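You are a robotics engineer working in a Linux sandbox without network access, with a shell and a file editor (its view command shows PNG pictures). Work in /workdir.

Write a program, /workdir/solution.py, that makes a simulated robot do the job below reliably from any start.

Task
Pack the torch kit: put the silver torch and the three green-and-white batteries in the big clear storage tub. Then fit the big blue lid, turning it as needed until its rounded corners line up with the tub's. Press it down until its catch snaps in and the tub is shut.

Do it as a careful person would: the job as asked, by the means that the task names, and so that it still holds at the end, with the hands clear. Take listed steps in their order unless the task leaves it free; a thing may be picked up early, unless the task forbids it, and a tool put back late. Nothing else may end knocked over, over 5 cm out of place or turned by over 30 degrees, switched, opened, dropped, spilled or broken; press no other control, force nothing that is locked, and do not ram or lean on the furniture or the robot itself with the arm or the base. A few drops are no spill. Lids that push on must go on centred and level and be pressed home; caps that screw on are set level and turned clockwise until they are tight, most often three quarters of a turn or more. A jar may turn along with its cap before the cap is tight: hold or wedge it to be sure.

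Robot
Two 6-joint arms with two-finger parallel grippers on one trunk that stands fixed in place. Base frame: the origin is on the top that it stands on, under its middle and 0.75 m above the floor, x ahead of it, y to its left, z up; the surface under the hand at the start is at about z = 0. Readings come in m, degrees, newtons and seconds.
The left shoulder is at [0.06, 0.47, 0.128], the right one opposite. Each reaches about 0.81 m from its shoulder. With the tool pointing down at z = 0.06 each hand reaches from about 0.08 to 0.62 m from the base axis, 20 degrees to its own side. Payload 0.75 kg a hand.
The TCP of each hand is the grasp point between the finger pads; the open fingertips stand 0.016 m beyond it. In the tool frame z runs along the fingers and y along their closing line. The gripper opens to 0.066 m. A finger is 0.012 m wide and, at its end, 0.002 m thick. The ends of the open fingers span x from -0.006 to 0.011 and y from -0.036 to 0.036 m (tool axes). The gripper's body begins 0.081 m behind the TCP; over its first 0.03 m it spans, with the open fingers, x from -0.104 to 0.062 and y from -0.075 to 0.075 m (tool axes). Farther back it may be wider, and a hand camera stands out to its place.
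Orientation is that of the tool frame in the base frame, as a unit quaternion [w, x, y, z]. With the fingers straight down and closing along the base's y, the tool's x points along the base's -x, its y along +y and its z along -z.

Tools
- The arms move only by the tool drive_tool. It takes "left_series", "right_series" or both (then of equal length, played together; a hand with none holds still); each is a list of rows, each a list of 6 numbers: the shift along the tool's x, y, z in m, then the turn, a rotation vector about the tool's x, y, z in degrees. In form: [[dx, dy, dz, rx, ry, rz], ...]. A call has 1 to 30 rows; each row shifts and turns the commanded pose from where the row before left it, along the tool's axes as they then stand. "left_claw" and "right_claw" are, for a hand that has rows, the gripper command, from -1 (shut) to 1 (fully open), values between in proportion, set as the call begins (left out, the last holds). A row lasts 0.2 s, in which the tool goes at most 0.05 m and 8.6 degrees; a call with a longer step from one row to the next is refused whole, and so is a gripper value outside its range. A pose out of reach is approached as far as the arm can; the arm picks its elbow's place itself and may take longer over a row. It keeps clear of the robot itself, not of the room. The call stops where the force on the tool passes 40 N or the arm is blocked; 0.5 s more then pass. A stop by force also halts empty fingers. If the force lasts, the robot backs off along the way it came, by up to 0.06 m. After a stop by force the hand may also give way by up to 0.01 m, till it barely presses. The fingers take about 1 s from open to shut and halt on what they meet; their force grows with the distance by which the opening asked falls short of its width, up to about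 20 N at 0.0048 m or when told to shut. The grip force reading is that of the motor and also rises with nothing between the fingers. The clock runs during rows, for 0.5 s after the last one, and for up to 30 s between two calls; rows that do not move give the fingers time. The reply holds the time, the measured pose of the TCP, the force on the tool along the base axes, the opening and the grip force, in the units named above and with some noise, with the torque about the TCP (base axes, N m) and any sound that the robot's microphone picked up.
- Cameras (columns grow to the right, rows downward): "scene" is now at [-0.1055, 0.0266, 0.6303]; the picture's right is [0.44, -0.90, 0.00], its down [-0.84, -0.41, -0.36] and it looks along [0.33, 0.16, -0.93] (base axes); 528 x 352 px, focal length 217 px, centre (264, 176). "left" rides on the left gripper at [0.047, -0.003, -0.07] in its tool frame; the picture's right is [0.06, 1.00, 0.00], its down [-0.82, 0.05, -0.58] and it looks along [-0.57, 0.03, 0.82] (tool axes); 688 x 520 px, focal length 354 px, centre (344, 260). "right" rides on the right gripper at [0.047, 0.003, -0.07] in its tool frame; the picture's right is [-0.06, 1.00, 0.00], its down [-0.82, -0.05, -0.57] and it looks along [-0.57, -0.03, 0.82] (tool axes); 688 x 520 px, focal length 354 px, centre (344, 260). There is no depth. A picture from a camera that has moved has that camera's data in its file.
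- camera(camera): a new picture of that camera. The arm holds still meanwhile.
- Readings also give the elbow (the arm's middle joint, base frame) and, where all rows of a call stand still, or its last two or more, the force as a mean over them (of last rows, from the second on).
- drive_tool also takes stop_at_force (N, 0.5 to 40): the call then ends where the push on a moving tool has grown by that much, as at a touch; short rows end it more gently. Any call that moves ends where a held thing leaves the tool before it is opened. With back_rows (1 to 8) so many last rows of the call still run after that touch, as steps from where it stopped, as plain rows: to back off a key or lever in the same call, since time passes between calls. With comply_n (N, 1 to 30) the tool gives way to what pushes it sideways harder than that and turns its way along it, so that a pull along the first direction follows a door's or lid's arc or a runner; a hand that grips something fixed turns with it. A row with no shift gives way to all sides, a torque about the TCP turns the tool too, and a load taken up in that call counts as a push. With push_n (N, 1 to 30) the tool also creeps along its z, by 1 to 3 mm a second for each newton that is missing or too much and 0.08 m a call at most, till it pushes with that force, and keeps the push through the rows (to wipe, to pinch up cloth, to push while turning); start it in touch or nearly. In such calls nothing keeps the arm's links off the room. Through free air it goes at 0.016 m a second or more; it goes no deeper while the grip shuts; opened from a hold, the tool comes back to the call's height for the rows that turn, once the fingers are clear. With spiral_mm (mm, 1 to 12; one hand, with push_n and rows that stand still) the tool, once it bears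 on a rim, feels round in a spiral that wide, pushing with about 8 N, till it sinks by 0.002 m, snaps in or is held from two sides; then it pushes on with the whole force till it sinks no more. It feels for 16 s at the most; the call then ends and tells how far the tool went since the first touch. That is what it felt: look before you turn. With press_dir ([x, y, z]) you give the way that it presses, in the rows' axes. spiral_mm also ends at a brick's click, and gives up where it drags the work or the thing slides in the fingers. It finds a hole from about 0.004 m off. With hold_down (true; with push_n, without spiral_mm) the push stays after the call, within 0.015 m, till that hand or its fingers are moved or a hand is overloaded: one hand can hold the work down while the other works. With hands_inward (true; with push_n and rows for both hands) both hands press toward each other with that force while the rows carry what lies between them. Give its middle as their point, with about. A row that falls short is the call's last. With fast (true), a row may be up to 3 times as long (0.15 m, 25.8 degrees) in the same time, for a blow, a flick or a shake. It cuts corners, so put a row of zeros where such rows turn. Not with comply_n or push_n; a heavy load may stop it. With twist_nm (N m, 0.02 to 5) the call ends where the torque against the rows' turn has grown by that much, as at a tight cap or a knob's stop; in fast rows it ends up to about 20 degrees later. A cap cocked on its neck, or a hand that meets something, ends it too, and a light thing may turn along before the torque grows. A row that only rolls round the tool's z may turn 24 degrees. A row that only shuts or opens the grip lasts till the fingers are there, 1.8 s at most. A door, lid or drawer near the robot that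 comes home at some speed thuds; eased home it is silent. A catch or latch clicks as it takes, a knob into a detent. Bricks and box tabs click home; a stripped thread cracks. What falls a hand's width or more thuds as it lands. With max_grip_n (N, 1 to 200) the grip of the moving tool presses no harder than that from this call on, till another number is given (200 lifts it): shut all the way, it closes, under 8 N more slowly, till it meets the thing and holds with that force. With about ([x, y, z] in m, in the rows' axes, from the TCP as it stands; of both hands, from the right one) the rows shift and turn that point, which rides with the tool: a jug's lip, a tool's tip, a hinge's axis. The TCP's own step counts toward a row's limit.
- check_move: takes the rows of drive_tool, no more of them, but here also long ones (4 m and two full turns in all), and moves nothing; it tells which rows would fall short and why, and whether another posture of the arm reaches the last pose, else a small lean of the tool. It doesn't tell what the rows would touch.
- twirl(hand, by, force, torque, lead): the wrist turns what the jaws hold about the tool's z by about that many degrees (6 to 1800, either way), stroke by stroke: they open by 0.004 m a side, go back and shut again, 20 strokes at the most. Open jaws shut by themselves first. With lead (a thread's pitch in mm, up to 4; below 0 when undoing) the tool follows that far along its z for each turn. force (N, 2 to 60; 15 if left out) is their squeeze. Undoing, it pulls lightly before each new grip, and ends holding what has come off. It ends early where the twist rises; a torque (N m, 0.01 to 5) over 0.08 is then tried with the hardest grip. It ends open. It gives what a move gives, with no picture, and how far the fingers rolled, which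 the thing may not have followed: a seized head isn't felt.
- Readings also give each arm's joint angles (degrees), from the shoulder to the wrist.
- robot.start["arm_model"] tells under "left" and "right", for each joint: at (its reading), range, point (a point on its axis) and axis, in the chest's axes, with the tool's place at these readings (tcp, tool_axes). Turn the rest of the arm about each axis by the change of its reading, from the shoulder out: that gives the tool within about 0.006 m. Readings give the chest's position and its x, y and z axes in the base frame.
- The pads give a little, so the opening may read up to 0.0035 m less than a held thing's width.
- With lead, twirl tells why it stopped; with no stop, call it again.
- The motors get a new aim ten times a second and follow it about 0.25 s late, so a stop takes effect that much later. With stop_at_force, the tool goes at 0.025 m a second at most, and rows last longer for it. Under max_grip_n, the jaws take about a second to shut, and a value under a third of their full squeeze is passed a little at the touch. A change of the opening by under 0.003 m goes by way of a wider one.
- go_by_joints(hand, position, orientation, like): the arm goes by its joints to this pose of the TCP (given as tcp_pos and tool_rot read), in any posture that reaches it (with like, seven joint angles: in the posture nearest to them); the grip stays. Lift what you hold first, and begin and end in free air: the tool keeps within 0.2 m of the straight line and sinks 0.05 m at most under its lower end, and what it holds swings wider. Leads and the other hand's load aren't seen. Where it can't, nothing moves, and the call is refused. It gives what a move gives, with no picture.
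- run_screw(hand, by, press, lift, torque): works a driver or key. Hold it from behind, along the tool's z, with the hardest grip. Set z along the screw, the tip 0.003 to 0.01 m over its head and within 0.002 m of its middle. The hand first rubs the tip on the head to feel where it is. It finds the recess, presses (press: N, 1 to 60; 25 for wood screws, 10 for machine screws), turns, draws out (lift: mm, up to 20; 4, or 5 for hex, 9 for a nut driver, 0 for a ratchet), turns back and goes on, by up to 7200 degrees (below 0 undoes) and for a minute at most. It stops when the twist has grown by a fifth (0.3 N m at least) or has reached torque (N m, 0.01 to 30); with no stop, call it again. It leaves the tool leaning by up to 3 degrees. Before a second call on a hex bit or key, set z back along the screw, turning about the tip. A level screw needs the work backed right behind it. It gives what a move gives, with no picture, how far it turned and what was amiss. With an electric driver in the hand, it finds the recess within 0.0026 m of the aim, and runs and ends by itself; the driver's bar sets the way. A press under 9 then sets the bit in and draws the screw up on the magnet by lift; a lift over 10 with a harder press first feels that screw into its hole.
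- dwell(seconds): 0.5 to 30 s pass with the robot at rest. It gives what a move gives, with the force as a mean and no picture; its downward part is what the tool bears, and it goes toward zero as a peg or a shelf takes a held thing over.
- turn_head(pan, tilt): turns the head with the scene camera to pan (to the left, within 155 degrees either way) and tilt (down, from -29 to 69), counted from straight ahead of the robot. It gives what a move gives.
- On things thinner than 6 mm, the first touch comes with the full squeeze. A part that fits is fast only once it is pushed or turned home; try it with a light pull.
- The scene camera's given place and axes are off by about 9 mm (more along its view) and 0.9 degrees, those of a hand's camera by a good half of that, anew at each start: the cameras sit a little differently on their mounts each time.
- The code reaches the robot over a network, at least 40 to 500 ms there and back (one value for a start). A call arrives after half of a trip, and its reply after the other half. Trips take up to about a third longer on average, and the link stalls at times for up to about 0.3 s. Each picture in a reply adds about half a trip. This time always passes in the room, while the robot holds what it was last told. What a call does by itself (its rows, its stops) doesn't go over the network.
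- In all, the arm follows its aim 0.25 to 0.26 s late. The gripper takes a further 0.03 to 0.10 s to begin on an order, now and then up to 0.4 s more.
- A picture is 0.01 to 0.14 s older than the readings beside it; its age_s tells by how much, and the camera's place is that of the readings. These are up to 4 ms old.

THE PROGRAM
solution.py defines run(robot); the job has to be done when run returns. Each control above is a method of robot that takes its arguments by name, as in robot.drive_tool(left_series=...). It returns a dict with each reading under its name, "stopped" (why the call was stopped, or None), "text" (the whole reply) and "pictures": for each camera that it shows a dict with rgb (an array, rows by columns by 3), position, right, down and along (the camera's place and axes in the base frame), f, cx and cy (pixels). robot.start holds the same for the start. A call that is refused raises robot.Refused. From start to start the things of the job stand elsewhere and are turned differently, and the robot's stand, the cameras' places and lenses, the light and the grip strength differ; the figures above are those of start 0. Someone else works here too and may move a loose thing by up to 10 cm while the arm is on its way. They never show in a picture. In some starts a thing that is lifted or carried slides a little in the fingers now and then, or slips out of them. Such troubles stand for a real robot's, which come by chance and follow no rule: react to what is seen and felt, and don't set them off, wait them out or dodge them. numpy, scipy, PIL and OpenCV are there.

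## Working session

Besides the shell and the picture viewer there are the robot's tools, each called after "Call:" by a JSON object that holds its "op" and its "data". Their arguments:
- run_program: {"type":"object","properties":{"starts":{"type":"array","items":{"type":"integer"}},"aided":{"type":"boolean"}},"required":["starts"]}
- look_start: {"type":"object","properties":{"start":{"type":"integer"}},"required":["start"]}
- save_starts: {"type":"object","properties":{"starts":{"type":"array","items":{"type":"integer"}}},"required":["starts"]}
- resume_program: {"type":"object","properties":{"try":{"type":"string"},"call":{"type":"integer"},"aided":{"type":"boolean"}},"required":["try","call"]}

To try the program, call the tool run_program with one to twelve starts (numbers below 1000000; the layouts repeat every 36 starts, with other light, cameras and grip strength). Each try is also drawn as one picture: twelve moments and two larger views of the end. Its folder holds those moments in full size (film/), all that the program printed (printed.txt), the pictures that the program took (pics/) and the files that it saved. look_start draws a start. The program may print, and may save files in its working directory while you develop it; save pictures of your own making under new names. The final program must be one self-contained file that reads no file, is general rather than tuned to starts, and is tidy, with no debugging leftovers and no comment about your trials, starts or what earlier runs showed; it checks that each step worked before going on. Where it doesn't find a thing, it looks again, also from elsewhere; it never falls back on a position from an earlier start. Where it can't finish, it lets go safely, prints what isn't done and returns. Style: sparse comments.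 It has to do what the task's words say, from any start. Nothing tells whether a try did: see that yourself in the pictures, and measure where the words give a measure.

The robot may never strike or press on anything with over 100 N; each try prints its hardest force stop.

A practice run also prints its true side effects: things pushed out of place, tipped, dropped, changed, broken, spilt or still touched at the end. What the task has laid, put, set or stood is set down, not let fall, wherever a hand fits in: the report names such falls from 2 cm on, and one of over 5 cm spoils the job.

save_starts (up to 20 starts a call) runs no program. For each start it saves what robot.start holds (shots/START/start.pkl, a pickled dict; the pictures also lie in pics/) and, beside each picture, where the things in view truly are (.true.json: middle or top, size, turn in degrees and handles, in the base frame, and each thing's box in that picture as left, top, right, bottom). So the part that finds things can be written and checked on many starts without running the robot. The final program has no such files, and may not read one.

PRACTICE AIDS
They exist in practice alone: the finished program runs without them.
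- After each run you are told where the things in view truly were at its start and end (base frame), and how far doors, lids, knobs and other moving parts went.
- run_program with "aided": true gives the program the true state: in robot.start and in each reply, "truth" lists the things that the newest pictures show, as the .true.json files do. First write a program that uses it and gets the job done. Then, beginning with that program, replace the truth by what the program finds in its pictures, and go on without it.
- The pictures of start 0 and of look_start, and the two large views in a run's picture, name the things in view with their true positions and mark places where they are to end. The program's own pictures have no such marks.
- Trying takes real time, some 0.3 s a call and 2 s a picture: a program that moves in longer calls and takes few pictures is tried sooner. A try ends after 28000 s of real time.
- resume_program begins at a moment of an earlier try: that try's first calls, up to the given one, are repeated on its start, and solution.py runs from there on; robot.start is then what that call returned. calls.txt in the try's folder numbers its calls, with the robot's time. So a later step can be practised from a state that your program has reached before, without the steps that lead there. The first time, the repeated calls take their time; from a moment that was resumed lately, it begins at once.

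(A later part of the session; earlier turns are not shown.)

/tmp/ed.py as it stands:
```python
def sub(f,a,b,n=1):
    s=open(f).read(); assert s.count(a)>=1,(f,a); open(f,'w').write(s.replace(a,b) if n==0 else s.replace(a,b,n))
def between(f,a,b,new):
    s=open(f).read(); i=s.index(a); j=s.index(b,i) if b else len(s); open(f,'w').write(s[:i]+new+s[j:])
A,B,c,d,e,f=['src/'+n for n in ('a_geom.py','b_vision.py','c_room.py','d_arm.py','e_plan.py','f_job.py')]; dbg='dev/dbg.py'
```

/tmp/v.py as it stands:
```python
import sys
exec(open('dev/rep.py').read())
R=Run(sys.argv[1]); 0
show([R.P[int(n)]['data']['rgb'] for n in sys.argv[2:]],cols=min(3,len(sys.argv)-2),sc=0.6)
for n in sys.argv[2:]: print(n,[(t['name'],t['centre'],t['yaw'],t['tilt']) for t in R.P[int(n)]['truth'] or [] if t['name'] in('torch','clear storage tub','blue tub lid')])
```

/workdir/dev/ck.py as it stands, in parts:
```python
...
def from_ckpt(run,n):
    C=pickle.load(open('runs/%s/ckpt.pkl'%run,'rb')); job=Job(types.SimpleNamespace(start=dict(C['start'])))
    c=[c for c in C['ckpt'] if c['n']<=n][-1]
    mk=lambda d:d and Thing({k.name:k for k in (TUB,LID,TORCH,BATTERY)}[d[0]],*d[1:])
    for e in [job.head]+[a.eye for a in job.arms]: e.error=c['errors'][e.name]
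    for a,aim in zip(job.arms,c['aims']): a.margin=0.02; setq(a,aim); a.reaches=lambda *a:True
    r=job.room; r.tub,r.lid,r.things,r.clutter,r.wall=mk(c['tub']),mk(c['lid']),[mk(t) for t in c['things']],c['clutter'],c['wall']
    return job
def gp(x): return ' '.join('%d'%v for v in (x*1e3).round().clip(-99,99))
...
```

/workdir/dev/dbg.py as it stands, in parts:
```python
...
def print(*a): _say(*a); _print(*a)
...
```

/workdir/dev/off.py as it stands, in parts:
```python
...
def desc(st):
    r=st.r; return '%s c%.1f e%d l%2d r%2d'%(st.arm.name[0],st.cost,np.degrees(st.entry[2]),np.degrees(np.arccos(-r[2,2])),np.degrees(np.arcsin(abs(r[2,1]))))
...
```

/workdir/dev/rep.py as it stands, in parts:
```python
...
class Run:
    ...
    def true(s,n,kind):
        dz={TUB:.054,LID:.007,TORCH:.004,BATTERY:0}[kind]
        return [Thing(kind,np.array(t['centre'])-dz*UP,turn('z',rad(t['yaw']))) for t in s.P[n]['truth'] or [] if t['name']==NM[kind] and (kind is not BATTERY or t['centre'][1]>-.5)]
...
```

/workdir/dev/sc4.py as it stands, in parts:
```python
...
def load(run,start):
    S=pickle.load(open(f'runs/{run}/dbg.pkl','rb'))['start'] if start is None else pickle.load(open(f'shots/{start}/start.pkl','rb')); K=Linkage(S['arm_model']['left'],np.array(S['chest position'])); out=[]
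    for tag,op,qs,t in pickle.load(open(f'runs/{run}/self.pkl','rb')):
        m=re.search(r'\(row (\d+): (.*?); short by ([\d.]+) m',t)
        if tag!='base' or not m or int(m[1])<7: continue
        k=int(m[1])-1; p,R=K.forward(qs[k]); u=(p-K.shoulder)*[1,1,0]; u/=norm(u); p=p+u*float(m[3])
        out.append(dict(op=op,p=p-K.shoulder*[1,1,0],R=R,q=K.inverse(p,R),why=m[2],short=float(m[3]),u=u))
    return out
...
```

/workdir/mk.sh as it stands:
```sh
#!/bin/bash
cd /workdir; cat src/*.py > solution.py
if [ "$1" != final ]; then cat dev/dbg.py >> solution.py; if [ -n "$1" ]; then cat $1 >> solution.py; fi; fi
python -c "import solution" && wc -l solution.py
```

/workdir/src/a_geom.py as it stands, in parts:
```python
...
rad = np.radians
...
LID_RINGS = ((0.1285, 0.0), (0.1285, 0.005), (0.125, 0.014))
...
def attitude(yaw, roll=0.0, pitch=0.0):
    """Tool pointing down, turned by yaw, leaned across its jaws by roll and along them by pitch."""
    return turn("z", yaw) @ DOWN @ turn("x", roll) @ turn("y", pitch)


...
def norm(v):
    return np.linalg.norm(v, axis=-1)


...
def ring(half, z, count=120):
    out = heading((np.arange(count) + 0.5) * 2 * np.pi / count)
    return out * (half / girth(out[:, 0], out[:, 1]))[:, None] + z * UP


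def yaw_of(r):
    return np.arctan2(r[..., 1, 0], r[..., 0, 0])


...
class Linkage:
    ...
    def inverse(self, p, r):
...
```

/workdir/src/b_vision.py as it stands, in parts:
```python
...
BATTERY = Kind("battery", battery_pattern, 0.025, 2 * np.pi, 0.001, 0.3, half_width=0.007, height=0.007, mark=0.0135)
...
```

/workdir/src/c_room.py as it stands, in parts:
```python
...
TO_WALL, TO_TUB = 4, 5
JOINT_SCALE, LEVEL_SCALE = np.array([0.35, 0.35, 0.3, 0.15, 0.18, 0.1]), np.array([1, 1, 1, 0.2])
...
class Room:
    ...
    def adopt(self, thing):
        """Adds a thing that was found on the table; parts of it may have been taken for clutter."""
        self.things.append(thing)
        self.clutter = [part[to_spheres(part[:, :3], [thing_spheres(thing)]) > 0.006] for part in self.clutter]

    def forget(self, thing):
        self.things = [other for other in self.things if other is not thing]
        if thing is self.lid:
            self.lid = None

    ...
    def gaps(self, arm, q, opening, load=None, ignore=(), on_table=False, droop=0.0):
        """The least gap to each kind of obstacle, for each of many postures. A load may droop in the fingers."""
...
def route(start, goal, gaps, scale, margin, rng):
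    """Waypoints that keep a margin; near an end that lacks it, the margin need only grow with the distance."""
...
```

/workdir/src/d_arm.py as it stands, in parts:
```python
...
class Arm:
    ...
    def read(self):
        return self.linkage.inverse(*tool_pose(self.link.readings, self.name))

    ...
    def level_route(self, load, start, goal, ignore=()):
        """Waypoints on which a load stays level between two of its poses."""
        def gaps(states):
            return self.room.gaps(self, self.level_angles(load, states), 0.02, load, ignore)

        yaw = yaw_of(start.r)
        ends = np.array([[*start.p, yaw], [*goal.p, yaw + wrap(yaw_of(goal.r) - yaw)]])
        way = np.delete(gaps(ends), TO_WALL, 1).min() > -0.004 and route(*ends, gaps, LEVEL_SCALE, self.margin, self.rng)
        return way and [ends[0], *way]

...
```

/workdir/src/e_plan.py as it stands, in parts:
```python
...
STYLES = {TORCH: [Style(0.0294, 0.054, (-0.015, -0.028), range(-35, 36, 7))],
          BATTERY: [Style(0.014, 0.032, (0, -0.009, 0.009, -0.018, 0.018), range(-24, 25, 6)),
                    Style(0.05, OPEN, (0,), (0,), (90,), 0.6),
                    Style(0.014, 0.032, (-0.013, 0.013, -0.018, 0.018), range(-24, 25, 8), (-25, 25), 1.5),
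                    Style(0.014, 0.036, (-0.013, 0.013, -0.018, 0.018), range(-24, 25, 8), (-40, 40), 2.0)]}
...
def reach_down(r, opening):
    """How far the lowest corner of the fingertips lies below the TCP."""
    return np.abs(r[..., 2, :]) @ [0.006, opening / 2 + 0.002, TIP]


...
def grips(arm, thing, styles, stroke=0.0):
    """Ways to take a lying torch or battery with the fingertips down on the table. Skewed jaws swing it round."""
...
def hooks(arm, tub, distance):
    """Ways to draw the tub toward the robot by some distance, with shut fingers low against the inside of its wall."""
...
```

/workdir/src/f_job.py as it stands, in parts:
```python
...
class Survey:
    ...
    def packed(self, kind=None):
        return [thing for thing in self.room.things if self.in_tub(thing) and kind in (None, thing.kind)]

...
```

```bash
cd /workdir && cat src/c_room.py src/e_plan.py
```

```text
# ---------------------------------------------------------------- free space

# Spheres (x, y, z, radius) in the tool frame: half of one finger when shut, the hand's body, the wrist.
FINGER = np.array([(0.004, 0.002, 0.013, 0.003), (0.006, 0.004, 0.004, 0.004), (0.008, 0.006, -0.008, 0.006),
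                   (0.010, 0.008, -0.022, 0.008), (0.012, 0.010, -0.038, 0.011), (0.014, 0.013, -0.056, 0.014),
                   (0.009, 0.013, -0.074, 0.013)])
PALM = np.array([(x, y, -0.095, 0.018) for x in (-0.014, 0.01) for y in np.linspace(-0.063, 0.063, 5)]
                + [(x, y, z, r) for x, z, r in ((-0.068, -0.135, 0.021), (-0.097, -0.124, 0.025))
                   for y in (-0.008, 0.008)] + [(0.051, 0, -0.092, 0.014), (0.03, 0, -0.095, 0.012)])
WRIST = np.array([(-0.01, 0, -0.128, 0.036), (0, 0, -0.17, 0.036), (0, 0, -0.2, 0.042)])
POLE = np.array([(-0.17 * z, 0, z, 0.04) for z in np.arange(0.04, 0.7, 0.04)] + [(0, 0, 0, 0.06)])
# An arm's base, and the wider spheres that the robot keeps its hand out of.
BASE = np.array([(0.042, y, 0.055, 0.057) for y in (-0.028, 0.028)] + [(-0.09, 0, 0.03, 0.057)]
                + [(-0.021, y, 0.058, 0.058) for y in (-0.041, 0.041)] + [(0, 0, 0.125, 0.057)])
KEEP_OUT = BASE[:-1] + [0, 0, 0, 0.009]
TIP, OPEN, EMPTY, LINK, UNSURVEYED = 0.016, 0.066, 0.007, 0.035, 0.64
# Comfortable gaps to the joint limits, the arm, its base, the table, the wall, the tub, the robot and loose things.
COMFORT = np.array([0.022, 0.022, 0.022, 0.022, 0.022, 0.016, 0.022, 0.014])
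TO_WALL, TO_TUB = 4, 5
JOINT_SCALE, LEVEL_SCALE = np.array([0.35, 0.35, 0.3, 0.15, 0.18, 0.1]), np.array([1, 1, 1, 0.2])


def finger_spheres(opening):
    half = FINGER + [0, opening / 2, 0, 0]
    return np.vstack([half * [a, b, 1, 1] for a in (-1, 1) for b in (-1, 1)])


def thing_spheres(thing):
    kind = thing.kind
    if kind is LID:
        points, radii = np.vstack([ring(LID_RIM, 0.007, 48), ring(0.06, 0.007, 12)]), np.full(60, 0.008)
    else:
        u = np.linspace(-1, 1, 11 if kind is TORCH else 5) * (kind.half_length - 0.7 * kind.half_width)
        points, radii = np.outer(u, [1, 0, 0]), torch_radius(u) if kind is TORCH else np.full(5, kind.half_width)
    return np.column_stack([points @ thing.r.T + thing.p, radii])


def carried(spheres, p, r):
    """Centres of spheres that ride on each of many tool poses."""
    return p[:, None] + np.swapaxes(r @ spheres[:, :3].T, 1, 2)


def slab(across, above):
    return np.hypot(np.maximum(across, 0), np.maximum(above, 0)) + np.minimum(np.maximum(across, above), 0)


def to_spheres(points, spheres):
    spheres = np.vstack([(0, 0, 9, 0), *spheres])
    return (cdist(points.reshape(-1, 3), spheres[:, :3]) - spheres[:, 3]).min(1).reshape(points.shape[:-1])


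def to_tub(points, tub):
    local = (points - tub.p) @ tub.r
    half, z = girth(local[..., 0], local[..., 1]), local[..., 2]
    side = to_segment(np.stack([half, z], -1), np.array(TUB_RINGS[2]), np.array([0.115, 0.094]))
    return np.minimum(side - 0.001, slab(np.abs(half - 0.117) - 0.004, np.abs(z - 0.102) - 0.0065))


def to_lid(points, lid):
    local = (points - lid.p) @ lid.r
    return slab(girth(local[..., 0], local[..., 1]) - LID_RINGS[0][0], np.abs(local[..., 2] - 0.007) - 0.007)


class Room:
    """What stands where, and how far an arm would be from it."""

    def __init__(self):
        self.wall, self.level, self.tub, self.lid = np.inf, 0.0, None, None
        self.things, self.clutter, self.arms = [], [], []

    def put(self, thing):
        if thing.kind is LID:
            self.lid = thing
        else:
            self.things.append(lying(thing))

    def adopt(self, thing):
        """Adds a thing that was found on the table; parts of it may have been taken for clutter."""
        self.things.append(thing)
        self.clutter = [part[to_spheres(part[:, :3], [thing_spheres(thing)]) > 0.006] for part in self.clutter]

    def forget(self, thing):
        self.things = [other for other in self.things if other is not thing]
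        if thing is self.lid:
            self.lid = None

    @contextmanager
    def expecting(self, spheres):
        clutter, self.clutter = self.clutter, self.clutter + list(spheres)
        try:
            yield
        finally:
            self.clutter = clutter

    def distances(self, points, arm, ignore=()):
        """Distances from points to the wall, the tub, the robot and the loose things."""
        x, y, z = np.moveaxis(points, -1, 0)
        robot = to_spheres(points, [POLE] + [each.base for each in self.arms]
                           + [other.spheres() for other in self.arms if other is not arm])
        loose = to_spheres(points, self.clutter + [thing_spheres(t) for t in self.things if t not in ignore])
        loose = np.minimum(loose, slab(UNSURVEYED - np.abs(y) + np.maximum(z - 0.04, 0), z - 0.15))
        if self.lid and self.lid not in ignore:
            loose = np.minimum(loose, to_lid(points, self.lid))
        tub = to_tub(points, self.tub) if self.tub and self.tub not in ignore else np.ones_like(x)
        return np.stack([self.wall - x, tub, robot, loose], -1)

    def gaps(self, arm, q, opening, load=None, ignore=(), on_table=False, droop=0.0):
        """The least gap to each kind of obstacle, for each of many postures. A load may droop in the fingers."""
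        if len(q) > 150:
            return np.vstack([self.gaps(arm, part, opening, load, ignore, on_table, droop)
                              for part in np.array_split(q, len(q) // 100 + 1)])
        linkage = arm.linkage
        p, r = linkage.forward(q)
        low = np.vstack([finger_spheres(opening)] + ([thing_spheres(load)] if load else []))
        hand = np.vstack([low, PALM, WRIST])
        centres = np.concatenate([carried(hand, p, r), linkage.links(q)], 1)
        radii = np.pad(hand[:, 3], (0, centres.shape[1] - len(hand)), constant_values=LINK)
        elbow, wrist, _ = (part[:, None] for part in linkage.joints(q))
        body = slice(0, len(low) + len(PALM))
        own = np.minimum(to_segment(centres[:, body], linkage.shoulder, elbow),
                         to_segment(centres[:, body], elbow, wrist)) - radii[body] - LINK
        read, bare = q - arm.eye.error[:6], np.vstack([finger_spheres(opening), PALM])
        base = to_spheres(carried(bare, *linkage.forward(read)) - linkage.shoulder * [1, 1, 0], [KEEP_OUT]) - bare[:, 3]
        if load and droop:
            hanging = thing_spheres(load)
            sunk = carried(hanging, p, r) - droop * load.kind.hang * UP
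            centres, radii = np.concatenate([centres, sunk], 1), np.append(radii, hanging[:, 3])
        table = (centres[..., 2] - radii - self.level)[:, len(low) if on_table else 0:]
        others = self.distances(centres, arm, ignore) - radii[:, None]
        return np.column_stack([0.02 + 0.4 * linkage.spare(read), own.min(1), base.min(1), table.min(1), others.min(1)])


def route(start, goal, gaps, scale, margin, rng):
    """Waypoints that keep a margin; near an end that lacks it, the margin need only grow with the distance."""
    ends = np.array([start, goal])
    least = gaps(ends) - 0.002

    def free(states):
        grown = least + 0.08 * cdist(states * scale, ends * scale)[..., None]
        return (gaps(states) > np.minimum(grown.min(1), margin)).all(-1)

    def joined(a, b):
        states = np.linspace(a, b, int(norm((b - a) * scale) / 0.01) + 3)
        return free(states[1::5]).all() and free(states).all()

    if joined(start, goal):
        return [goal]
    for count in (250, 1000):
        spread = rng.uniform(0.01, 0.13, (count, 1)) * rng.normal(size=(count, len(scale))) / scale
        nodes = start + rng.uniform(-0.1, 1.1, (count, 1)).clip(0, 1) * (goal - start) + spread
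        nodes = nodes[free(nodes)]
        out, back = (nodes[np.array([joined(end, node) for node in nodes], bool)] for end in ends)
        length = (norm((out - start) * scale)[:, None] + 1.3 * cdist(out * scale, back * scale)
                  + norm((back - goal) * scale))
        pairs = np.column_stack(np.unravel_index(np.argsort(length, None), length.shape))
        direct = [(i, j) for i, j in pairs if (out[i] == back[j]).all()][:1]
        for i, j in [*pairs[:count // 5], *direct, *rng.permutation(pairs)[:count // 5]]:
            if joined(out[i], back[j]):
                return [out[i], back[j], goal]
    return None


# ---------------------------------------------------------------- grips and places

LID_CARRY = 0.165


@dataclass
class Style:
    """A kind of grip. Its offsets are along the thing, and its twists turn the jaws from straight across it."""
    width: float
    opening: float
    offsets: tuple
    rolls: tuple
    twists: tuple = (0,)
    cost: float = 0.0


STYLES = {TORCH: [Style(0.0294, 0.054, (-0.015, -0.028), range(-35, 36, 7))],
          BATTERY: [Style(0.014, 0.032, (0, -0.009, 0.009, -0.018, 0.018), range(-24, 25, 6)),
                    Style(0.05, OPEN, (0,), (0,), (90,), 0.6),
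                    Style(0.014, 0.032, (-0.013, 0.013, -0.018, 0.018), range(-24, 25, 8), (-25, 25), 1.5),
                    Style(0.014, 0.036, (-0.013, 0.013, -0.018, 0.018), range(-24, 25, 8), (-40, 40), 2.0)]}
BY_ONE_END = [Style(0.014, 0.032, (-0.015, 0.015), (0,))]


@dataclass
class Grip:
    station: Station
    thing: Thing
    load: Thing
    width: float
    opening: float

    def __post_init__(self):
        self.seen = replace(self.thing)

    def following(self, thing):
        """The same grip on the thing where it is now seen, and how far that moves the hand."""
        twist = wrap(yaw_of(thing.r) - yaw_of(self.seen.r), min(thing.kind.period, np.pi))
        p, r = thing.p + turn("z", twist) @ (self.station.p - self.seen.p), turn("z", twist) @ self.station.r
        moved = norm(p - self.station.p) + 0.02 * abs(twist)
        return replace(self, station=replace(self.station, p=p, r=r), thing=thing), moved


def reach_down(r, opening):
    """How far the lowest corner of the fingertips lies below the TCP."""
    return np.abs(r[..., 2, :]) @ [0.006, opening / 2 + 0.002, TIP]


def grazing(r):
    """How flatly the hand's camera looks along the table, from 0 to 1."""
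    return ramp(r[..., 2, 0], -0.3, -0.7)


def grips(arm, thing, styles, stroke=0.0):
    """Ways to take a lying torch or battery with the fingertips down on the table. Skewed jaws swing it round."""
    found = []
    for style in styles:
        if any(grip.station.cost < style.cost - 0.5 for grip in found):
            break
        flip, roll, pitch = grid([0, np.pi], rad(style.rolls), rad(np.arange(-56, 57, 7)))
        for twist, offset in product(rad(style.twists), style.offsets):
            swung = turn("z", wrap(twist, np.pi / 2)) @ thing.r
            held = replace(thing, p=thing.p + 0.75 * offset * (thing.r - swung)[:, 0], r=swung)
            r = attitude(yaw_of(thing.r) + twist + flip, roll, pitch)
            depth = (thing.kind.height - reach_down(r, style.width + 0.007)) / -r[:, 2, 2]
            p = held.p + offset * swung[:, 0] + depth[:, None] * r[..., 2]
            cost = (style.cost + 3.5 * roll ** 2 + 0.7 * pitch ** 2 + 20 * (roll * pitch) ** 2 + grazing(r)
                    + 60 * (abs(offset) - abs(style.offsets[0])))
            for station in arm.stations(p, r, -0.075 * r[..., 2], cost, style.opening, None, [thing], 40, stroke):
                found.append(Grip(station, thing, relative(held, station.p, station.r), style.width, style.opening))
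    return found


def places(grip, centre, span, lifts, toward=None, ignore=(), run=0.0):
    """Ways to lay a held torch or battery down within a span of a point, or as near to another arm as may be.

    With a run, the hand comes in from that far along its own x."""
    arm, load, count = grip.station.arm, grip.load, 12000
    tilt = rad(35) * (load.kind is BATTERY and grip.width < 0.03)
    x, y, yaw, tilt, spin = arm.rng.uniform(-1, 1, (5, count)) * [[span], [span], [np.pi], [tilt], [rad(60)]]
    tilt[::2] = 0
    r = turn("z", yaw) @ turn("y", tilt) @ turn("x", spin) @ load.r.T
    sag = load.kind.height + load.kind.half_length * np.abs(np.sin(tilt))
    height = np.maximum(sag, reach_down(r, grip.width) + r[:, 2] @ load.p)
    p = centre + np.column_stack([x, y, height]) - r @ load.p
    cost = 2 * (1 + r[:, 2, 2]) + 3 * r[:, 2, 1] ** 2 + 120 * (height - load.kind.height)
    if toward:
        way = (p - toward.linkage.shoulder)[:, :2]
        cost += 3 + 15 * np.maximum(norm(way) - 0.48, 0) + np.sin(yaw - np.arctan2(way[:, 1], way[:, 0])) ** 2
    lift = arm.rng.choice(lifts, count)
    cost += 15 * (max(lifts) - lift)
    lead = lift[:, None] * (UP - arm.rng.uniform(0, 1, (count, 1)) * r[..., 2] * [1, 1, 0]) + run * heading(yaw_of(r))
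    return arm.stations(p, r, lead, cost, min(grip.width + 0.012, OPEN), load, [grip.thing, *ignore], keep=60)


def shoves(grip, battery):
    """Ways to push a battery away from the base with the side of a held one: end on, or hooked behind one end."""
    arm, load = grip.station.arm, grip.load
    end, side, skew, veer, overlap, spin, length = grid(
        [-1, 1], [-1, 1], rad([-10, 5, 20, 35, 50, 90]), rad([-10, 0, 14]), [0.016, 0.012, 0.008, 0.005],
        rad([0, -12, 12, -24, 24]), [0.032, 0.045, 0.065, 0.09])
    sense, outward, end_on = end * side, yaw_of(battery.r) + np.pi * (end < 0), skew > rad(80)
    pointing, angle = outward + sense * (np.pi - skew), np.pi / 2 + skew - veer
    pushed_end, ahead = battery.p + BATTERY.half_length * heading(outward), heading(outward - sense * angle)
    reach = overlap + BATTERY.half_width * np.where(end_on, -1, np.sin(skew))
    run_up = (np.minimum(overlap + 0.002, 0.015) + BATTERY.half_width * np.cos(skew)
              + overlap * np.maximum(-np.sin(skew), 0))
    middle = (pushed_end + (reach - BATTERY.half_length)[:, None] * heading(pointing)
              - run_up[:, None] * heading(pointing + sense * np.pi / 2))
    free_end = yaw_of(grip.thing.r) + np.pi * (load.p @ load.r[:, 0] < 0)
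    r = turn("z", pointing) @ turn("x", spin) @ turn("z", -free_end) @ grip.station.r
    p = middle - r @ load.p
    p[:, 2] = reach_down(r, grip.width + 0.007)

    # Pushed end on, a battery slides along its axis; pushed from the side, it swings round its far end.
    way = np.linspace(0, np.minimum(length - 0.008, np.where(end_on, overlap / (np.abs(veer) + 0.01), 0.057)), 6)
    far_end = 2 * battery.p - pushed_end + way[..., None] * np.where(end_on[:, None], -heading(outward), 0.15 * ahead)
    points = far_end + np.array([0.005, 0.025, 0.045])[:, None, None, None] * heading(
        outward - sense * np.where(end_on, 0, way / 0.06))
    to_base = to_spheres(points, [arm.base])
    freedom = to_base[1] + to_base.max(0)
    beside, above = (arm.room.distances(points[:, -1] + z * UP, arm, [battery, grip.thing])[..., [0, 1, 3]].min((0, 2))
                     for z in (0, 0.12))
    cost = (6 * length + 150 * (overlap.max() - overlap) + 6 * spin ** 2 + 5 * ramp(freedom[-1], 0.1, 0.04) ** 2
            + 3 * ramp(beside, 0.03, 0.005) ** 2 + 3 * ramp(above, 0.08, 0.02) ** 2
            + 2 * np.abs(angle - np.where(end_on, np.pi, rad(105))))
    apt = ((to_base.min((0, 1)) > min(to_base[:, 0].min() - 0.004, 0.003)) & (angle > rad(89))
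           & (freedom[-1] > freedom[0] + 0.008) & (end_on | (overlap > 0.006)))
    lead, stroke = 0.05 * UP - 0.04 * heading(pointing), length[:, None] * ahead
    stub = replace(load, kind=replace(BATTERY, half_length=0.019))  # Its tip may come right up to the base.
    return arm.stations(p[apt], r[apt], lead[apt], cost[apt], grip.width, stub, [battery, grip.thing], 90, stroke[apt])


def hooks(arm, tub, distance):
    """Ways to draw the tub toward the robot by some distance, with shut fingers low against the inside of its wall."""
    yaw, lean = grid(rad(np.arange(0, 360, 20)), rad([15, 22]))
    r = turn("y", lean) @ attitude(yaw)
    p = tub.p + [0.019 - 0.107 / girth(*tub.r[0, :2]), 0, 0.06] - TIP * r[..., 2]
    stations = arm.stations(p, r, 0.075 * UP, lean + 3 * arm.radius(p), 0.0)
    return [replace(station, stroke=np.array([-0.014 - distance, 0, 0])) for station in stations]


def leeway(arm, lid):
    """The sideways shift after which the lid can rise without brushing the arm's base, the wall or the tub."""
    shifts = np.column_stack(grid(*2 * [np.arange(-0.036, 0.037, 0.003)], 0))
    rim = ring(*LID_RINGS[1], 72) @ lid.r.T + lid.p + shifts[:, None]
    gaps = np.min([arm.room.distances(rim + z * UP, arm, [lid]).min((1, 2)) for z in (0.02, 0.05, 0.09)], 0)
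    return shifts[np.argmax(np.minimum(gaps, 0.016) - 0.08 * norm(shifts))] * (lid.p[2] < 0.02)


def pinches(arm, lid):
    """Ways to take the lid by the middle of a side, leaning as its rim does so that it hangs level."""
    side, flip, pitch = grid(np.arange(4) * np.pi / 2, [-1, 1], rad(np.arange(-35, 36, 7)))
    r = lid.r @ attitude(side - flip * np.pi / 2, flip * rad(12), pitch)
    p = lid.p + LID_RIM * heading(side) @ lid.r.T - 0.014 * r[..., 2]
    p[:, 2] = (lid.p + (LID_RIM * heading(side) + 0.004 * UP) @ lid.r.T)[:, 2] + reach_down(r, -0.004)
    cost = 3 * np.abs(rad(28) - np.abs(pitch)) + 20 * np.maximum(arm.radius(p) - 0.5, 0)
    stations = arm.stations(p, r, 0.05 * UP, cost, 0.035, ignore=[lid], stroke=leeway(arm, lid))
    return [Grip(station, lid, relative(lid, station.p, station.r), 0.017, 0.035) for station in stations]


def over(tub, lid, height):
    """The lid squarely above the tub, turned the least that lines its corners up."""
    return Thing(LID, tub.p + height * tub.r[:, 2], squared(tub.r, lid.r))


def misfit(tub, lid, height):
    """How far the lid's rim is from its place above the tub: sideways, and up or down."""
    off = relative(lid, over(tub, lid, height).p, over(tub, lid, height).r)
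    twist = rotvec(off.r)
    return norm(off.p[:2]) + 0.03 * abs(twist[2]), abs(off.p[2]) + 0.12 * norm(twist[:2])


def seats(grip, tub):
    """Ways to hold the lid on the tub, one for each quarter turn."""
    arm, lid = grip.station.arm, grip.thing
    quarters = turn("z", yaw_of(tub.r) + np.arange(4) * np.pi / 2)
    r = quarters @ grip.load.r.T
    p = tub.p + LID_SEAT * UP - r @ grip.load.p
    cost = 0.4 * np.abs(wrap(yaw_of(quarters) - yaw_of(lid.r))) + 4 * np.maximum(arm.radius(p) - 0.4, 0)
    return arm.stations(p, r, (LID_CARRY - LID_SEAT) * UP, cost, grip.opening, ignore=[lid, tub])


def presses(arm, lid, tub, spot):
    """Ways to press straight down on a spot of the lid with shut fingers."""
    yaw, pitch = grid(rad(np.arange(0, 360, 20)), rad([0, -10, 10, -20, 20]))
    r = attitude(yaw, 0 * yaw, pitch)
    p = spot + TIP * (UP * -r[:, 2, 2:] - r[..., 2] * [1, 1, 0])
    cost = 8 * pitch ** 2 + 3 * arm.radius(spot)
    return arm.stations(p, r, 0.04 * UP, cost, 0.0, ignore=[lid, tub])
```

```bash
cd /workdir && cat > /tmp/t4.py <<'EOF'
exec(open("dev/ck.py").read().rsplit("if __name__",1)[0])
C=pickle.load(open('runs/037_start29/ckpt.pkl','rb')); print([c['n'] for c in C['ckpt']])
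for n in [c['n'] for c in C['ckpt']][3:7]:
    job=from_ckpt('037_start29',n); room=job.room
    if room.lid is None: continue
    gap = room.wall - (ring(*LID_RINGS[0]) @ room.tub.r.T + room.tub.p)[:, 0].max()
    print(n,room.tub.p,room.wall,gap,len(job.packed()))
    for arm in job.arms:
        S=hooks(arm,room.tub,0.012-gap); print(arm.name,len(S),[ (desc(s),(s.p*1e3).round(),s.stroke) for s in S[:2]])
job=from_ckpt('037_start31',94); room=job.room; L=job.arms[0]
th=min(room.things,key=lambda t:norm(t.p[:2]-[.375,.32])); print([(t.kind.name,(t.p*1e3).round()) for t in room.things])
room.forget(th); th.p[:2]=.375,.323; room.adopt(th)
for st in STYLES[BATTERY]:
    G=sorted(grips(L,th,[st]),key=lambda g:g.station.cost); print(st.opening,st.twists,len(G))
    for g in G[:2]:
        S=g.station; print('   ',desc(S),gp(room.gaps(L,L.linkage.inverse(S.p,S.r)[None],g.opening,None,[th],True)[0]))
EOF
python /tmp/t4.py
```

```text
[54, 54, 55, 88, 125, 153, 185, 228, 256, 259, 310, 358, 476, 536]
88 [ 0.306 -0.061 -0.   ] 0.4349999999999997 -0.00014418427792284305 1
left 0 []
right 0 []
125 [ 0.304 -0.06   0.   ] 0.4349999999999997 0.002338035240764591 2
left 0 []
right 0 []
153 [ 0.304 -0.06   0.   ] 0.4349999999999997 0.002338035240764591 3
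left 0 []
right 0 []
185 [ 0.306 -0.062  0.   ] 0.4349999999999997 -0.00016594523750523837 3
left 0 []
right 29 [('r c1.9 e65 l14 r14', array([222., -62.,  75.]), array([-0.026,  0.   ,  0.   ])), ('r c2.0 e65 l14 r14', array([222., -62.,  75.]), array([-0.026,  0.   ,  0.   ]))]
[('battery', array([351., 155.,   7.])), ('battery', array([381., 321.,   7.])), ('battery', array([377., 257.,   7.])), ('torch', array([281., -71.,  18.]))]
0.032 (0,) 0
0.066 (90,) 0
0.032 (-25, 25) 0
0.036 (-40, 40) 0
```

```bash
cd /workdir && cat > /tmp/t4.py <<'EOF'
exec(open("dev/ck.py").read().rsplit("if __name__",1)[0])
job=from_ckpt('037_start31',94); room=job.room; L=job.arms[0]
print([(t.kind.name,(t.p*1e3).round(),int(np.degrees(yaw_of(t.r)))) for t in room.things],room.wall)
th=min(room.things,key=lambda t:norm(t.p[:2]-[.375,.32]))
print([(len(c),(c[:,:2].min(0)*1e3).round(),(c[:,:2].max(0)*1e3).round()) for c in room.clutter if len(c)])
for c in room.clutter:
    near=c[norm(c[:,:2]-[.375,.323])<0.06]
    if len(near): print((near*1e3).round())
room.forget(th); th.p[:2]=.375,.323; room.adopt(th)
print([(len(c),(c[:,:2].min(0)*1e3).round(),(c[:,:2].max(0)*1e3).round()) for c in room.clutter if len(c)])
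for flip in (0,np.pi):
  for pitch in (-28,0,28):
    r=attitude(np.array(yaw_of(th.r)+flip),np.array(0.),np.array(rad(pitch)))
    p=th.p+(0.007-reach_down(r,0.021))/-r[2,2]*r[:,2]
    print(flip,pitch,gp(room.gaps(L,L.linkage.inverse(p,r)[None],0.032,None,[th],True)[0]))
EOF
python /tmp/t4.py; ls runs/037_start31; grep -n "truly\|battery\|eraser" runs/037_start31/*.txt | head -20
```

```text
[('battery', array([351., 155.,   7.]), -157), ('battery', array([381., 321.,   7.]), 80), ('battery', array([377., 257.,   7.]), 16), ('torch', array([281., -71.,  18.]), -46)] 0.4329999999999997
[(4, array([323., 530.]), array([323., 530.])), (21, array([341., 297.]), array([386., 342.])), (4, array([316., 527.]), array([316., 527.])), (21, array([332., 288.]), array([386., 342.]))]
[[348. 333.   4.   9.]
 [341. 297.   4.   9.]
 [341. 306.   4.   9.]
 [341. 324.   4.   9.]
 [341. 333.   4.   9.]
 [341. 342.   4.   9.]
 [350. 297.   4.   9.]
 [350. 306.   4.   9.]
 [350. 324.   4.   9.]
 [350. 333.   4.   9.]
 [350. 342.   4.   9.]
 [359. 297.   4.   9.]
 [359. 306.   4.   9.]
 [359. 324.   4.   9.]
 [359. 333.   4.   9.]
 [359. 342.   4.   9.]
 [377. 306.   4.   9.]
 [377. 315.   4.   9.]
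 [386. 306.   4.   9.]
 [386. 315.   4.   9.]
 [386. 324.   4.   9.]]
[[342. 328.   4.   9.]
 [332. 315.   4.   9.]
 [332. 324.   4.   9.]
 [332. 333.   4.   9.]
 [341. 288.   4.   9.]
 [341. 297.   4.   9.]
 [341. 306.   4.   9.]
 [341. 315.   4.   9.]
 [341. 324.   4.   9.]
 [341. 333.   4.   9.]
 [350. 288.   4.   9.]
 [350. 297.   4.   9.]
 [350. 306.   4.   9.]
 [350. 324.   4.   9.]
 [350. 333.   4.   9.]
 [350. 342.   4.   9.]
 [377. 306.   4.   9.]
 [377. 315.   4.   9.]
 [377. 324.   4.   9.]
 [386. 315.   4.   9.]
 [386. 324.   4.   9.]]
[(4, array([323., 530.]), array([323., 530.])), (18, array([341., 297.]), array([386., 342.])), (4, array([316., 527.]), array([316., 527.])), (17, array([332., 288.]), array([386., 342.]))]
0 -28 99 35 99 60 -16 99 94 -10
0 0 99 38 99 93 -24 99 94 -9
0 28 99 38 99 56 -32 99 94 -7
3.141592653589793 -28 99 38 99 60 -32 99 94 -7
3.141592653589793 0 99 38 99 93 -24 99 94 -9
3.141592653589793 28 99 38 99 56 -15 95 94 -10
calls.txt
ckpt.pkl
dbg.pkl
film
film.png
log.txt
pics
printed.txt
solution.py
runs/037_start31/log.txt:5:[ 170 #54] kit ['battery at [351. 155.   7.] err [4.4 0.4 0. ] yaw -1.3 sc 0.65', 'battery at [381. 321.   7.] err [5.6 1.2 0. ] yaw -1.5 sc 0.60', 'battery at [377. 257.   7.] err [3.9 0.1 0. ] yaw -2.8 sc 0.56', 'torch at [284. 144.  18.] err [4. 9. 0.] yaw 1.2 sc 0.55']
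runs/037_start31/log.txt:13:[ 294 #94]  see l battery at [375. 323.   7.] err [-0.4  3.2  0. ] yaw -1.6 sc 0.79 el 63
runs/037_start31/log.txt:14:[ 294 #94] Setback: no way to move the battery
runs/037_start31/log.txt:16:[ 302 #99]  see l battery at [375. 323.   7.] err [0.  2.6 0. ] yaw -1.3 sc 0.80 el 75
runs/037_start31/log.txt:18:[ 312 #102]  see l battery at [375. 323.   7.] err [-0.2  2.6  0. ] yaw -2.0 sc 0.82 el 58
runs/037_start31/log.txt:20:[ 331 #112] Setback: the fingers missed the battery
runs/037_start31/log.txt:22:[ 343 #118] Setback: no battery where one was expected
runs/037_start31/log.txt:24:[ 349 #122]  see l battery at [380. 254.   7.] err [1.2 3.  0. ] yaw -1.1 sc 0.83 el 70
runs/037_start31/log.txt:26:[ 359 #125]  see l battery at [379. 253.   7.] err [-0.   2.5  0. ] yaw -0.9 sc 0.80 el 83
runs/037_start31/log.txt:27:[ 382 #136]  took w 0.0126 from-plan [ 0.8 -0.3  1.2] battery at [362. 242.  60.] err [0.6 3.3 1.4] yaw -0.0 sc 0.83
runs/037_start31/log.txt:31:[ 461 #165]  see l battery at [383. 252.   7.] err [0.6 2.4 0. ] yaw -1.4 sc 0.81 el 87
runs/037_start31/log.txt:33:[ 469 #168]  see l battery at [383. 252.   7.] err [0.7 1.8 0. ] yaw -0.4 sc 0.80 el 83
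runs/037_start31/log.txt:34:[ 490 #178]  took w 0.0127 from-plan [0.9 0.8 0.3] battery at [369. 253.  56.] err [0.7 3.9 0.2] yaw 0.3 sc 0.81
runs/037_start31/log.txt:36:[ 528 #193]  see l battery at [348. 157.   7.] err [0.9 2.1 0. ] yaw 1.5 sc 0.78 el 71
runs/037_start31/log.txt:38:[ 540 #196]  see l battery at [347. 157.   7.] err [0.  1.8 0. ] yaw 0.4 sc 0.78 el 78
runs/037_start31/log.txt:39:[ 564 #208]  took w 0.0128 from-plan [ 1.1 -1.2  0.4] battery at [343. 155.  61.] err [-0.6  3.1  0.2] yaw -0.5 sc 0.78
runs/037_start31/log.txt:43:[ 626 #230]  stock hidden 0 ['torch at [276. -64.  18.] err [ 8.3  2.6 -4. ] yaw 0.1 sc 0.72', 'battery at [310. -17.   7.] err [ 3.2  1.7 -4. ] yaw -3.0 sc 0.78', 'battery at [349. -49.   7.] err [ 2.1  1.4 -4. ] yaw -2.7 sc 0.61']
runs/037_start31/log.txt:44:[ 633 #232]  stock hidden 0 ['torch at [276. -64.  18.] err [ 8.3  2.6 -4. ] yaw 0.1 sc 0.72', 'battery at [310. -17.   7.] err [ 3.2  1.7 -4. ] yaw -3.0 sc 0.78', 'battery at [349. -49.   7.] err [ 2.1  1.4 -4. ] yaw -2.7 sc 0.61']
runs/037_start31/log.txt:45:[ 639 #234]  stock hidden 0 ['torch at [276. -64.  18.] err [ 8.3  2.6 -4. ] yaw 0.1 sc 0.72', 'battery at [310. -17.   7.] err [ 3.2  1.7 -4. ] yaw -3.0 sc 0.78', 'battery at [349. -49.   7.] err [ 2.1  1.4 -4. ] yaw -2.7 sc 0.61']
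runs/037_start31/log.txt:48:[ 774 #287]  stock hidden 0 ['torch at [276. -64.  18.] err [ 8.3  2.6 -4. ] yaw 0.1 sc 0.72', 'battery at [310. -17.   7.] err [ 3.2  1.7 -4. ] yaw -3.0 sc 0.78', 'battery at [349. -49.   7.] err [ 2.1  1.4 -4. ] yaw -2.7 sc 0.61']
```

```bash
cd /workdir && sed -n 330,459p src/b_vision.py
```

```text
            p, r = p + change[:3], matrix(change[3:]) @ r
    return Thing(thing.kind, p, r, float((np.abs(miss) < 0.7).sum()), information)


def sight_tub(picture, guess, rng):
    """The tub's pose as one picture shows it, errors of the camera included. Its rings are easily mixed up."""
    starts = [guess] + search(picture, TUB, guess.p - 0.12, guess.p + 0.12, strict=0.4)[:2]
    best = max((fit(start, [picture], 0.02, rad(5), (10, 7, 5, 3, 2)) for start in starts), key=lambda t: t.score)
    for k in range(18):
        start, lean = best if k % 2 else starts[:2][-1], matrix(rng.normal(0, rad(3.5), 3))
        start = Thing(TUB, start.p + 0.05 * (UP - lean @ UP) + rng.normal(0, 0.005, 3), lean @ start.r)
        best = max(best, fit(start, [picture], 0.02, rad(5), (7, 5, 3, 2)), key=lambda t: t.score)
    return fit(best, [picture], 0.02, rad(5), (3, 2, 2))


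@dataclass
class Sighting:
    picture: Picture
    seen: Thing
    landmark: Thing

    @property
    def sound(self):
        return self.seen.kind is not TUB or self.seen.score > 0.42 * self.picture.f


def calibrate(sightings):
    """Finds the errors of cameras and arms, and the places of the landmarks, that make all sightings agree."""
    eyes = list(dict.fromkeys(each.picture.eye for each in sightings))
    marks = list(dict.fromkeys(each.landmark for each in sightings))
    spread, count = np.concatenate([eye.spread for eye in eyes] + [np.ones(3 * len(marks))]), 12 * len(eyes)
    first = np.concatenate([eye.error for eye in eyes] + [[*mark.p[:2], yaw_of(mark.r)] for mark in marks]) / spread
    noise = np.diag(np.repeat([0.0012, rad(0.3)], 3) ** 2)
    local = [relative(each.seen, each.picture.position, each.picture.axes) for each in sightings]
    whiten = [np.linalg.inv(np.linalg.cholesky(4 * np.linalg.inv(each.seen.information + np.eye(6)) + noise))
              for each in sightings]

    @cache
    def seen_with(index, error):
        picture = sightings[index].picture
        return absolute(local[index], *picture.eye.true_pose(*picture.read, np.array(error)))

    def unpack(scaled):
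        x = scaled * spread
        return dict(zip(eyes, x[:count].reshape(-1, 12))), dict(zip(marks, x[count:].reshape(-1, 3)))

    def misses(scaled):
        errors, places = unpack(scaled)
        out = [scaled[:count], (scaled - first)[count:]]
        for index, (each, weights) in enumerate(zip(sightings, whiten)):
            seen, (x, y, yaw) = seen_with(index, tuple(errors[each.picture.eye])), places[each.landmark]
            miss = weights @ [*seen.p - [x, y, seen.kind.height], -seen.r[1, 2], seen.r[0, 2],
                              wrap(yaw_of(seen.r) - yaw, seen.kind.period)]
            out.append(each.sound * miss / (1 + miss @ miss / 9) ** 0.3)
        return np.concatenate(out)

    errors, places = unpack(optimize.least_squares(misses, first, x_scale="jac", ftol=1e-5).x)
    for eye, error in errors.items():
        eye.error = error
    for mark, (x, y, yaw) in places.items():
        mark.p, mark.r = np.array([x, y, mark.kind.height]), turn("z", yaw)
    for each, seen in zip(sightings, local):
        each.picture.place()
        each.seen = absolute(seen, each.picture.position, each.picture.axes)


def sight(guess, pictures, upright=True):
    """The tub or lid near where it was, or wherever it has been moved to from there."""
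    kind, starts = guess.kind, [guess]
    for picture in pictures:
        starts += search(picture, kind, guess.p - 0.13, guess.p + 0.13, lift=guess.p[2])[:1]
    fits = [fit(start, pictures, 0.01, rad(3), (12, 8, 5, 3, 2, 2), upright) for start in starts]
    best = max(fits, key=lambda thing: thing.score)
    return replace(best, r=squared(best.r, guess.r))


def tumbled(guesses, pictures, rng):
    """The lid near one of some guesses, however it is tilted."""
    def refined(start):
        return fit(start, pictures, 0.04, rad(20), (16, 12, 8, 5, 3, 2, 2))

    best = max(map(refined, guesses), key=lambda lid: lid.score)
    for k in range(40):
        start = best if k % 2 else guesses[k // 2 % len(guesses)]
        start = Thing(LID, start.p + rng.normal(0, 0.008, 3), matrix(rng.normal(0, rad(16), 3)) @ start.r)
        best = max(best, refined(start), key=lambda lid: lid.score)
    return best


def spot(picture, kind, centre, reach, lift=0.0):
    """Torches or batteries near a point."""
    found = []
    for rough in search(picture, kind, centre - reach, centre + reach, 2, lift, 0.8):
        found += search(picture, kind, rough.p - 8 * kind.step, rough.p + 8 * kind.step, 1, lift)[:1]
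    return distinct([on_axis(thing, picture) if kind.mark else thing for thing in found])


def on_axis(battery, picture):
    """The colours of a battery are seen on its upper side, which stands above its axis."""
    along, across, down = (battery.p - picture.position) @ battery.r
    slant = np.clip([along / np.hypot(across, down), across / -down, 0], -1.5, 1.5)
    return replace(battery, p=battery.p - battery.r @ (slant * [0.0066, 0.0029, 0]))


def wall_in(pictures):
    """The wall stands a little behind the far edge of the wood."""
    xs, ys = np.arange(0.7, 0.2, -0.002), np.arange(-0.55, 0.55, 0.01)
    wood = ndimage.binary_opening(np.max([p.flatten("wood", xs, ys, 0) for p in pictures], 0) > 0.5, np.ones((5, 2)))
    return np.percentile(xs[wood.argmax(0)][wood.any(0)], 70) + 0.024 if wood.any() else None


def clutter_in(picture, wall):
    """Spheres around things that are partly orange. A long streak on the table's plane is something tall."""
    xs, ys = np.arange(-0.1, 0.7, 0.003), np.arange(-0.9, 0.9, 0.003)
    cells = np.stack(np.meshgrid(xs, ys, indexing="ij"), -1)
    orange, white = (picture.flatten(name, xs, ys, 0.01) > 0.5 for name in ("orange", "white"))
    labels, count = ndimage.label(ndimage.binary_opening(orange))
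    clutter = []
    for blob in (labels == label for label in range(1, count + 1)):
        away = norm(cells[blob] - picture.position[:2])
        foot = cells[blob][away < away.min() + 0.05].mean(0)
        if blob.sum() < 25 or foot[0] > wall or abs(foot[1]) > 0.68:
            continue
        if blob.sum() > 300:
            clutter.append(np.array([[*foot, z, 0.045 + 0.02 * (z > 0.15)] for z in (0.03, 0.08, 0.13, 0.18)]))
        else:
            joined = ndimage.binary_dilation(blob | white, iterations=2) & (norm(cells - foot) < 0.05)
            blob = ndimage.binary_propagation(blob, mask=joined) & (blob | white)
            clutter.append(np.array([[*cell, 0.004, 0.009] for cell in [foot, *cells[::3, ::3][blob[::3, ::3]]]]))
    return clutter
```

```bash
cd /workdir && cat > /tmp/t4.py <<'EOF'
exec(open("dev/ck.py").read().rsplit("if __name__",1)[0])
job=from_ckpt('037_start31',94); room=job.room; L=job.arms[0]
th=min(room.things,key=lambda t:norm(t.p[:2]-[.375,.32]))
room.forget(th); room.adopt(th);  th.p[:2]=.375,.323
for rm in (0,1):
  if rm: room.forget(min(room.things,key=lambda t:norm(t.p[:2]-[.375,.257])))
  for st in STYLES[BATTERY]:
    G=sorted(grips(L,th,[st]),key=lambda g:g.station.cost); print(st.opening,st.twists,len(G))
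    for g in G[:2]:
        S=g.station; print('   ',desc(S),(g.load.p*1e3).round(),gp(room.gaps(L,L.linkage.inverse(S.p,S.r)[None],g.opening,None,[th],True)[0]))
EOF
python /tmp/t4.py; python /tmp/v.py 037_start31 94
```

```text
0.032 (0,) 0
0.066 (90,) 0
0.032 (-25, 25) 0
0.036 (-40, 40) 5
    l c7.1 e85 l36 r24 [16. -0. 25.] 99 38 99 48 14 98 94 3
    l c7.5 e93 l41 r24 [-15.   0.   7.] 99 38 99 34 14 99 94 3
0.032 (0,) 0
0.066 (90,) 0
0.032 (-25, 25) 1
    l c9.7 e78 l47 r24 [10. -0. 27.] 99 38 99 16 4 65 94 3
0.036 (-40, 40) 10
    l c7.1 e85 l36 r24 [16. -0. 25.] 99 38 99 48 14 98 94 3
    l c7.1 e88 l41 r24 [15. -0. 28.] 99 38 99 34 25 87 94 3
94 [('torch', [0.272, -0.068, 0.026], -47.0, 0), ('clear storage tub', [0.29, -0.06, 0.054], -90.0, 0), ('blue tub lid', [0.29, -0.355, 0.007], -90.0, 0)]
```

View /tmp/a.png

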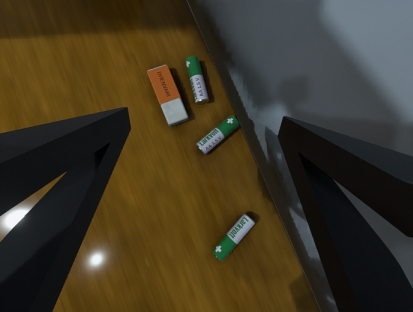

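```bash
cd /workdir && cat > /tmp/t4.py <<'EOF'
exec(open("dev/ck.py").read().rsplit("if __name__",1)[0])
for radius,z in ((.005,.005),(.003,.007)):
  job=from_ckpt('037_start31',94); room=job.room; L=job.arms[0]
  th=min(room.things,key=lambda t:norm(t.p[:2]-[.375,.32]))
  room.forget(th); room.adopt(th);  th.p[:2]=.375,.323
  for c in room.clutter:
    if len(c) and c[0,3]<0.01: c[:,3]=radius; c[:,2]=z
  for st in STYLES[BATTERY]:
    G=sorted(grips(L,th,[st]),key=lambda g:g.station.cost); print(st.opening,st.twists,len(G))
    for g in G[:2]:
        S=g.station; print('   ',desc(S),(g.load.p*1e3).round(),gp(room.gaps(L,L.linkage.inverse(S.p,S.r)[None],g.opening,None,[th],True)[0]))
EOF
python /tmp/t4.py; python - <<'EOF'
import json,glob
for f in sorted(glob.glob('/workdir/shots/31/pics/*scene.true.json')):
    d=json.load(open(f)); 
    for t in (d if isinstance(d,list) else d.get('things',d)): print(t)
EOF
```

```text
0.032 (0,) 0
0.066 (90,) 3
    l c3.6 e115 l14 r 0 [-0.  0. 10.] 99 38 97 88 20 99 94 3
    l c3.9 e122 l21 r 0 [ 0.  0. 11.] 80 38 82 73 33 99 87 2
0.032 (-25, 25) 3
    l c6.9 e86 l44 r16 [10. -0. 25.] 99 38 99 18 11 80 94 2
    l c8.0 e85 l38 r16 [11. -0. 23.] 99 38 99 36 3 89 94 3
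0.036 (-40, 40) 27
    l c5.4 e105 l29 r 8 [-16.   0.   5.] 99 38 99 56 17 99 94 3
    l c5.4 e100 l38 r16 [-15.   0.   5.] 99 38 99 36 20 99 94 5
0.032 (0,) 0
0.066 (90,) 7
    l c3.2 e115 l14 r 0 [-0.  0. 10.] 99 38 97 88 20 99 94 4
    l c3.4 e122 l21 r 0 [ 0.  0. 11.] 80 38 82 73 33 99 87 3
0.032 (-25, 25) 4
    l c6.9 e86 l44 r16 [10. -0. 25.] 99 38 99 18 11 80 94 2
    l c7.7 e85 l38 r16 [11. -0. 23.] 99 38 99 36 3 89 94 4
0.036 (-40, 40) 45
    l c5.1 e100 l38 r16 [-15.   0.   5.] 99 38 99 36 20 99 94 6
    l c5.2 e105 l29 r 8 [-16.   0.   5.] 99 38 99 56 17 99 94 4
{'name': 'torch', 'centre': [0.28, 0.135, 0.022], 'size': [0.167, 0.044, 0.044], 'yaw': -90.0, 'tilt': 0, 'foot_top_z': [0.0, 0.044], 'handles': [[0.279, 0.158, 0.018]], 'box': [181, 137, 230, 154]}
{'name': 'clear storage tub', 'centre': [0.29, -0.065, 0.054], 'size': [0.241, 0.241, 0.108], 'yaw': -90.0, 'tilt': 0, 'foot_top_z': [0.0, 0.109], 'box': [223, 91, 301, 165]}
{'name': 'battery', 'centre': [0.373, 0.257, 0.007], 'size': [0.05, 0.014, 0.014], 'yaw': 19.0, 'tilt': 0, 'foot_top_z': [0.0, 0.014], 'box': [168, 124, 176, 136]}
{'name': 'battery', 'centre': [0.347, 0.155, 0.007], 'size': [0.05, 0.014, 0.014], 'yaw': -156.0, 'tilt': 0, 'foot_top_z': [0.0, 0.014], 'box': [195, 126, 205, 139]}
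{'name': 'battery', 'centre': [0.375, 0.32, 0.007], 'size': [0.05, 0.014, 0.014], 'yaw': 82.0, 'tilt': 0, 'foot_top_z': [0.0, 0.014], 'box': [147, 129, 162, 133]}
{'name': 'eraser', 'centre': [0.34, 0.315, 0.006], 'size': [0.062, 0.022, 0.012], 'yaw': -90.0, 'tilt': 0, 'foot_top_z': [0.0, 0.012], 'box': [146, 135, 165, 144]}
{'name': 'blue tub lid', 'centre': [0.29, -0.355, 0.007], 'size': [0.257, 0.257, 0.014], 'yaw': -90.0, 'tilt': 0, 'foot_top_z': [0.0, 0.014], 'box': [302, 101, 377, 163]}
{'name': 'surface spray bottle trigger', 'centre': [0.294, 0.52, 0.18], 'handles': [[0.288, 0.52, 0.175]], 'moves': 'turns', 'axis': [0.0, -1.0, 0.0], 'pivot': [0.299, 0.52, 0.203], 'now': -0.0, 'shut_open': [0.0, 20.0], 'box': [36, 121, 55, 134]}
{'name': 'surface spray bottle', 'centre': [0.325, 0.52, 0.112], 'size': [0.099, 0.052, 0.225], 'yaw': 0.0, 'tilt': 0, 'foot_top_z': [0.0, 0.225], 'box': [21, 97, 105, 158]}
```

```bash
cd /workdir && cat > /tmp/e3.py <<'EOF'
exec(open('/tmp/ed.py').read())
sub(B,"[[*cell, 0.004, 0.009] for cell","[[*cell, 0.007, 0.004] for cell")
sub(d,"""        way = np.delete(gaps(ends), TO_WALL, 1).min() > -0.004 and route(*ends, gaps, LEVEL_SCALE, self.margin, self.rng)
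""","""        able = np.delete(gaps(ends), TO_WALL, 1).min() > -0.004
        way = able and route(*ends, gaps, LEVEL_SCALE, self.margin, self.rng)
""")
EOF
python /tmp/e3.py && ./mk.sh && cp -r src /tmp/src_041
```

```text
2162 solution.py
```

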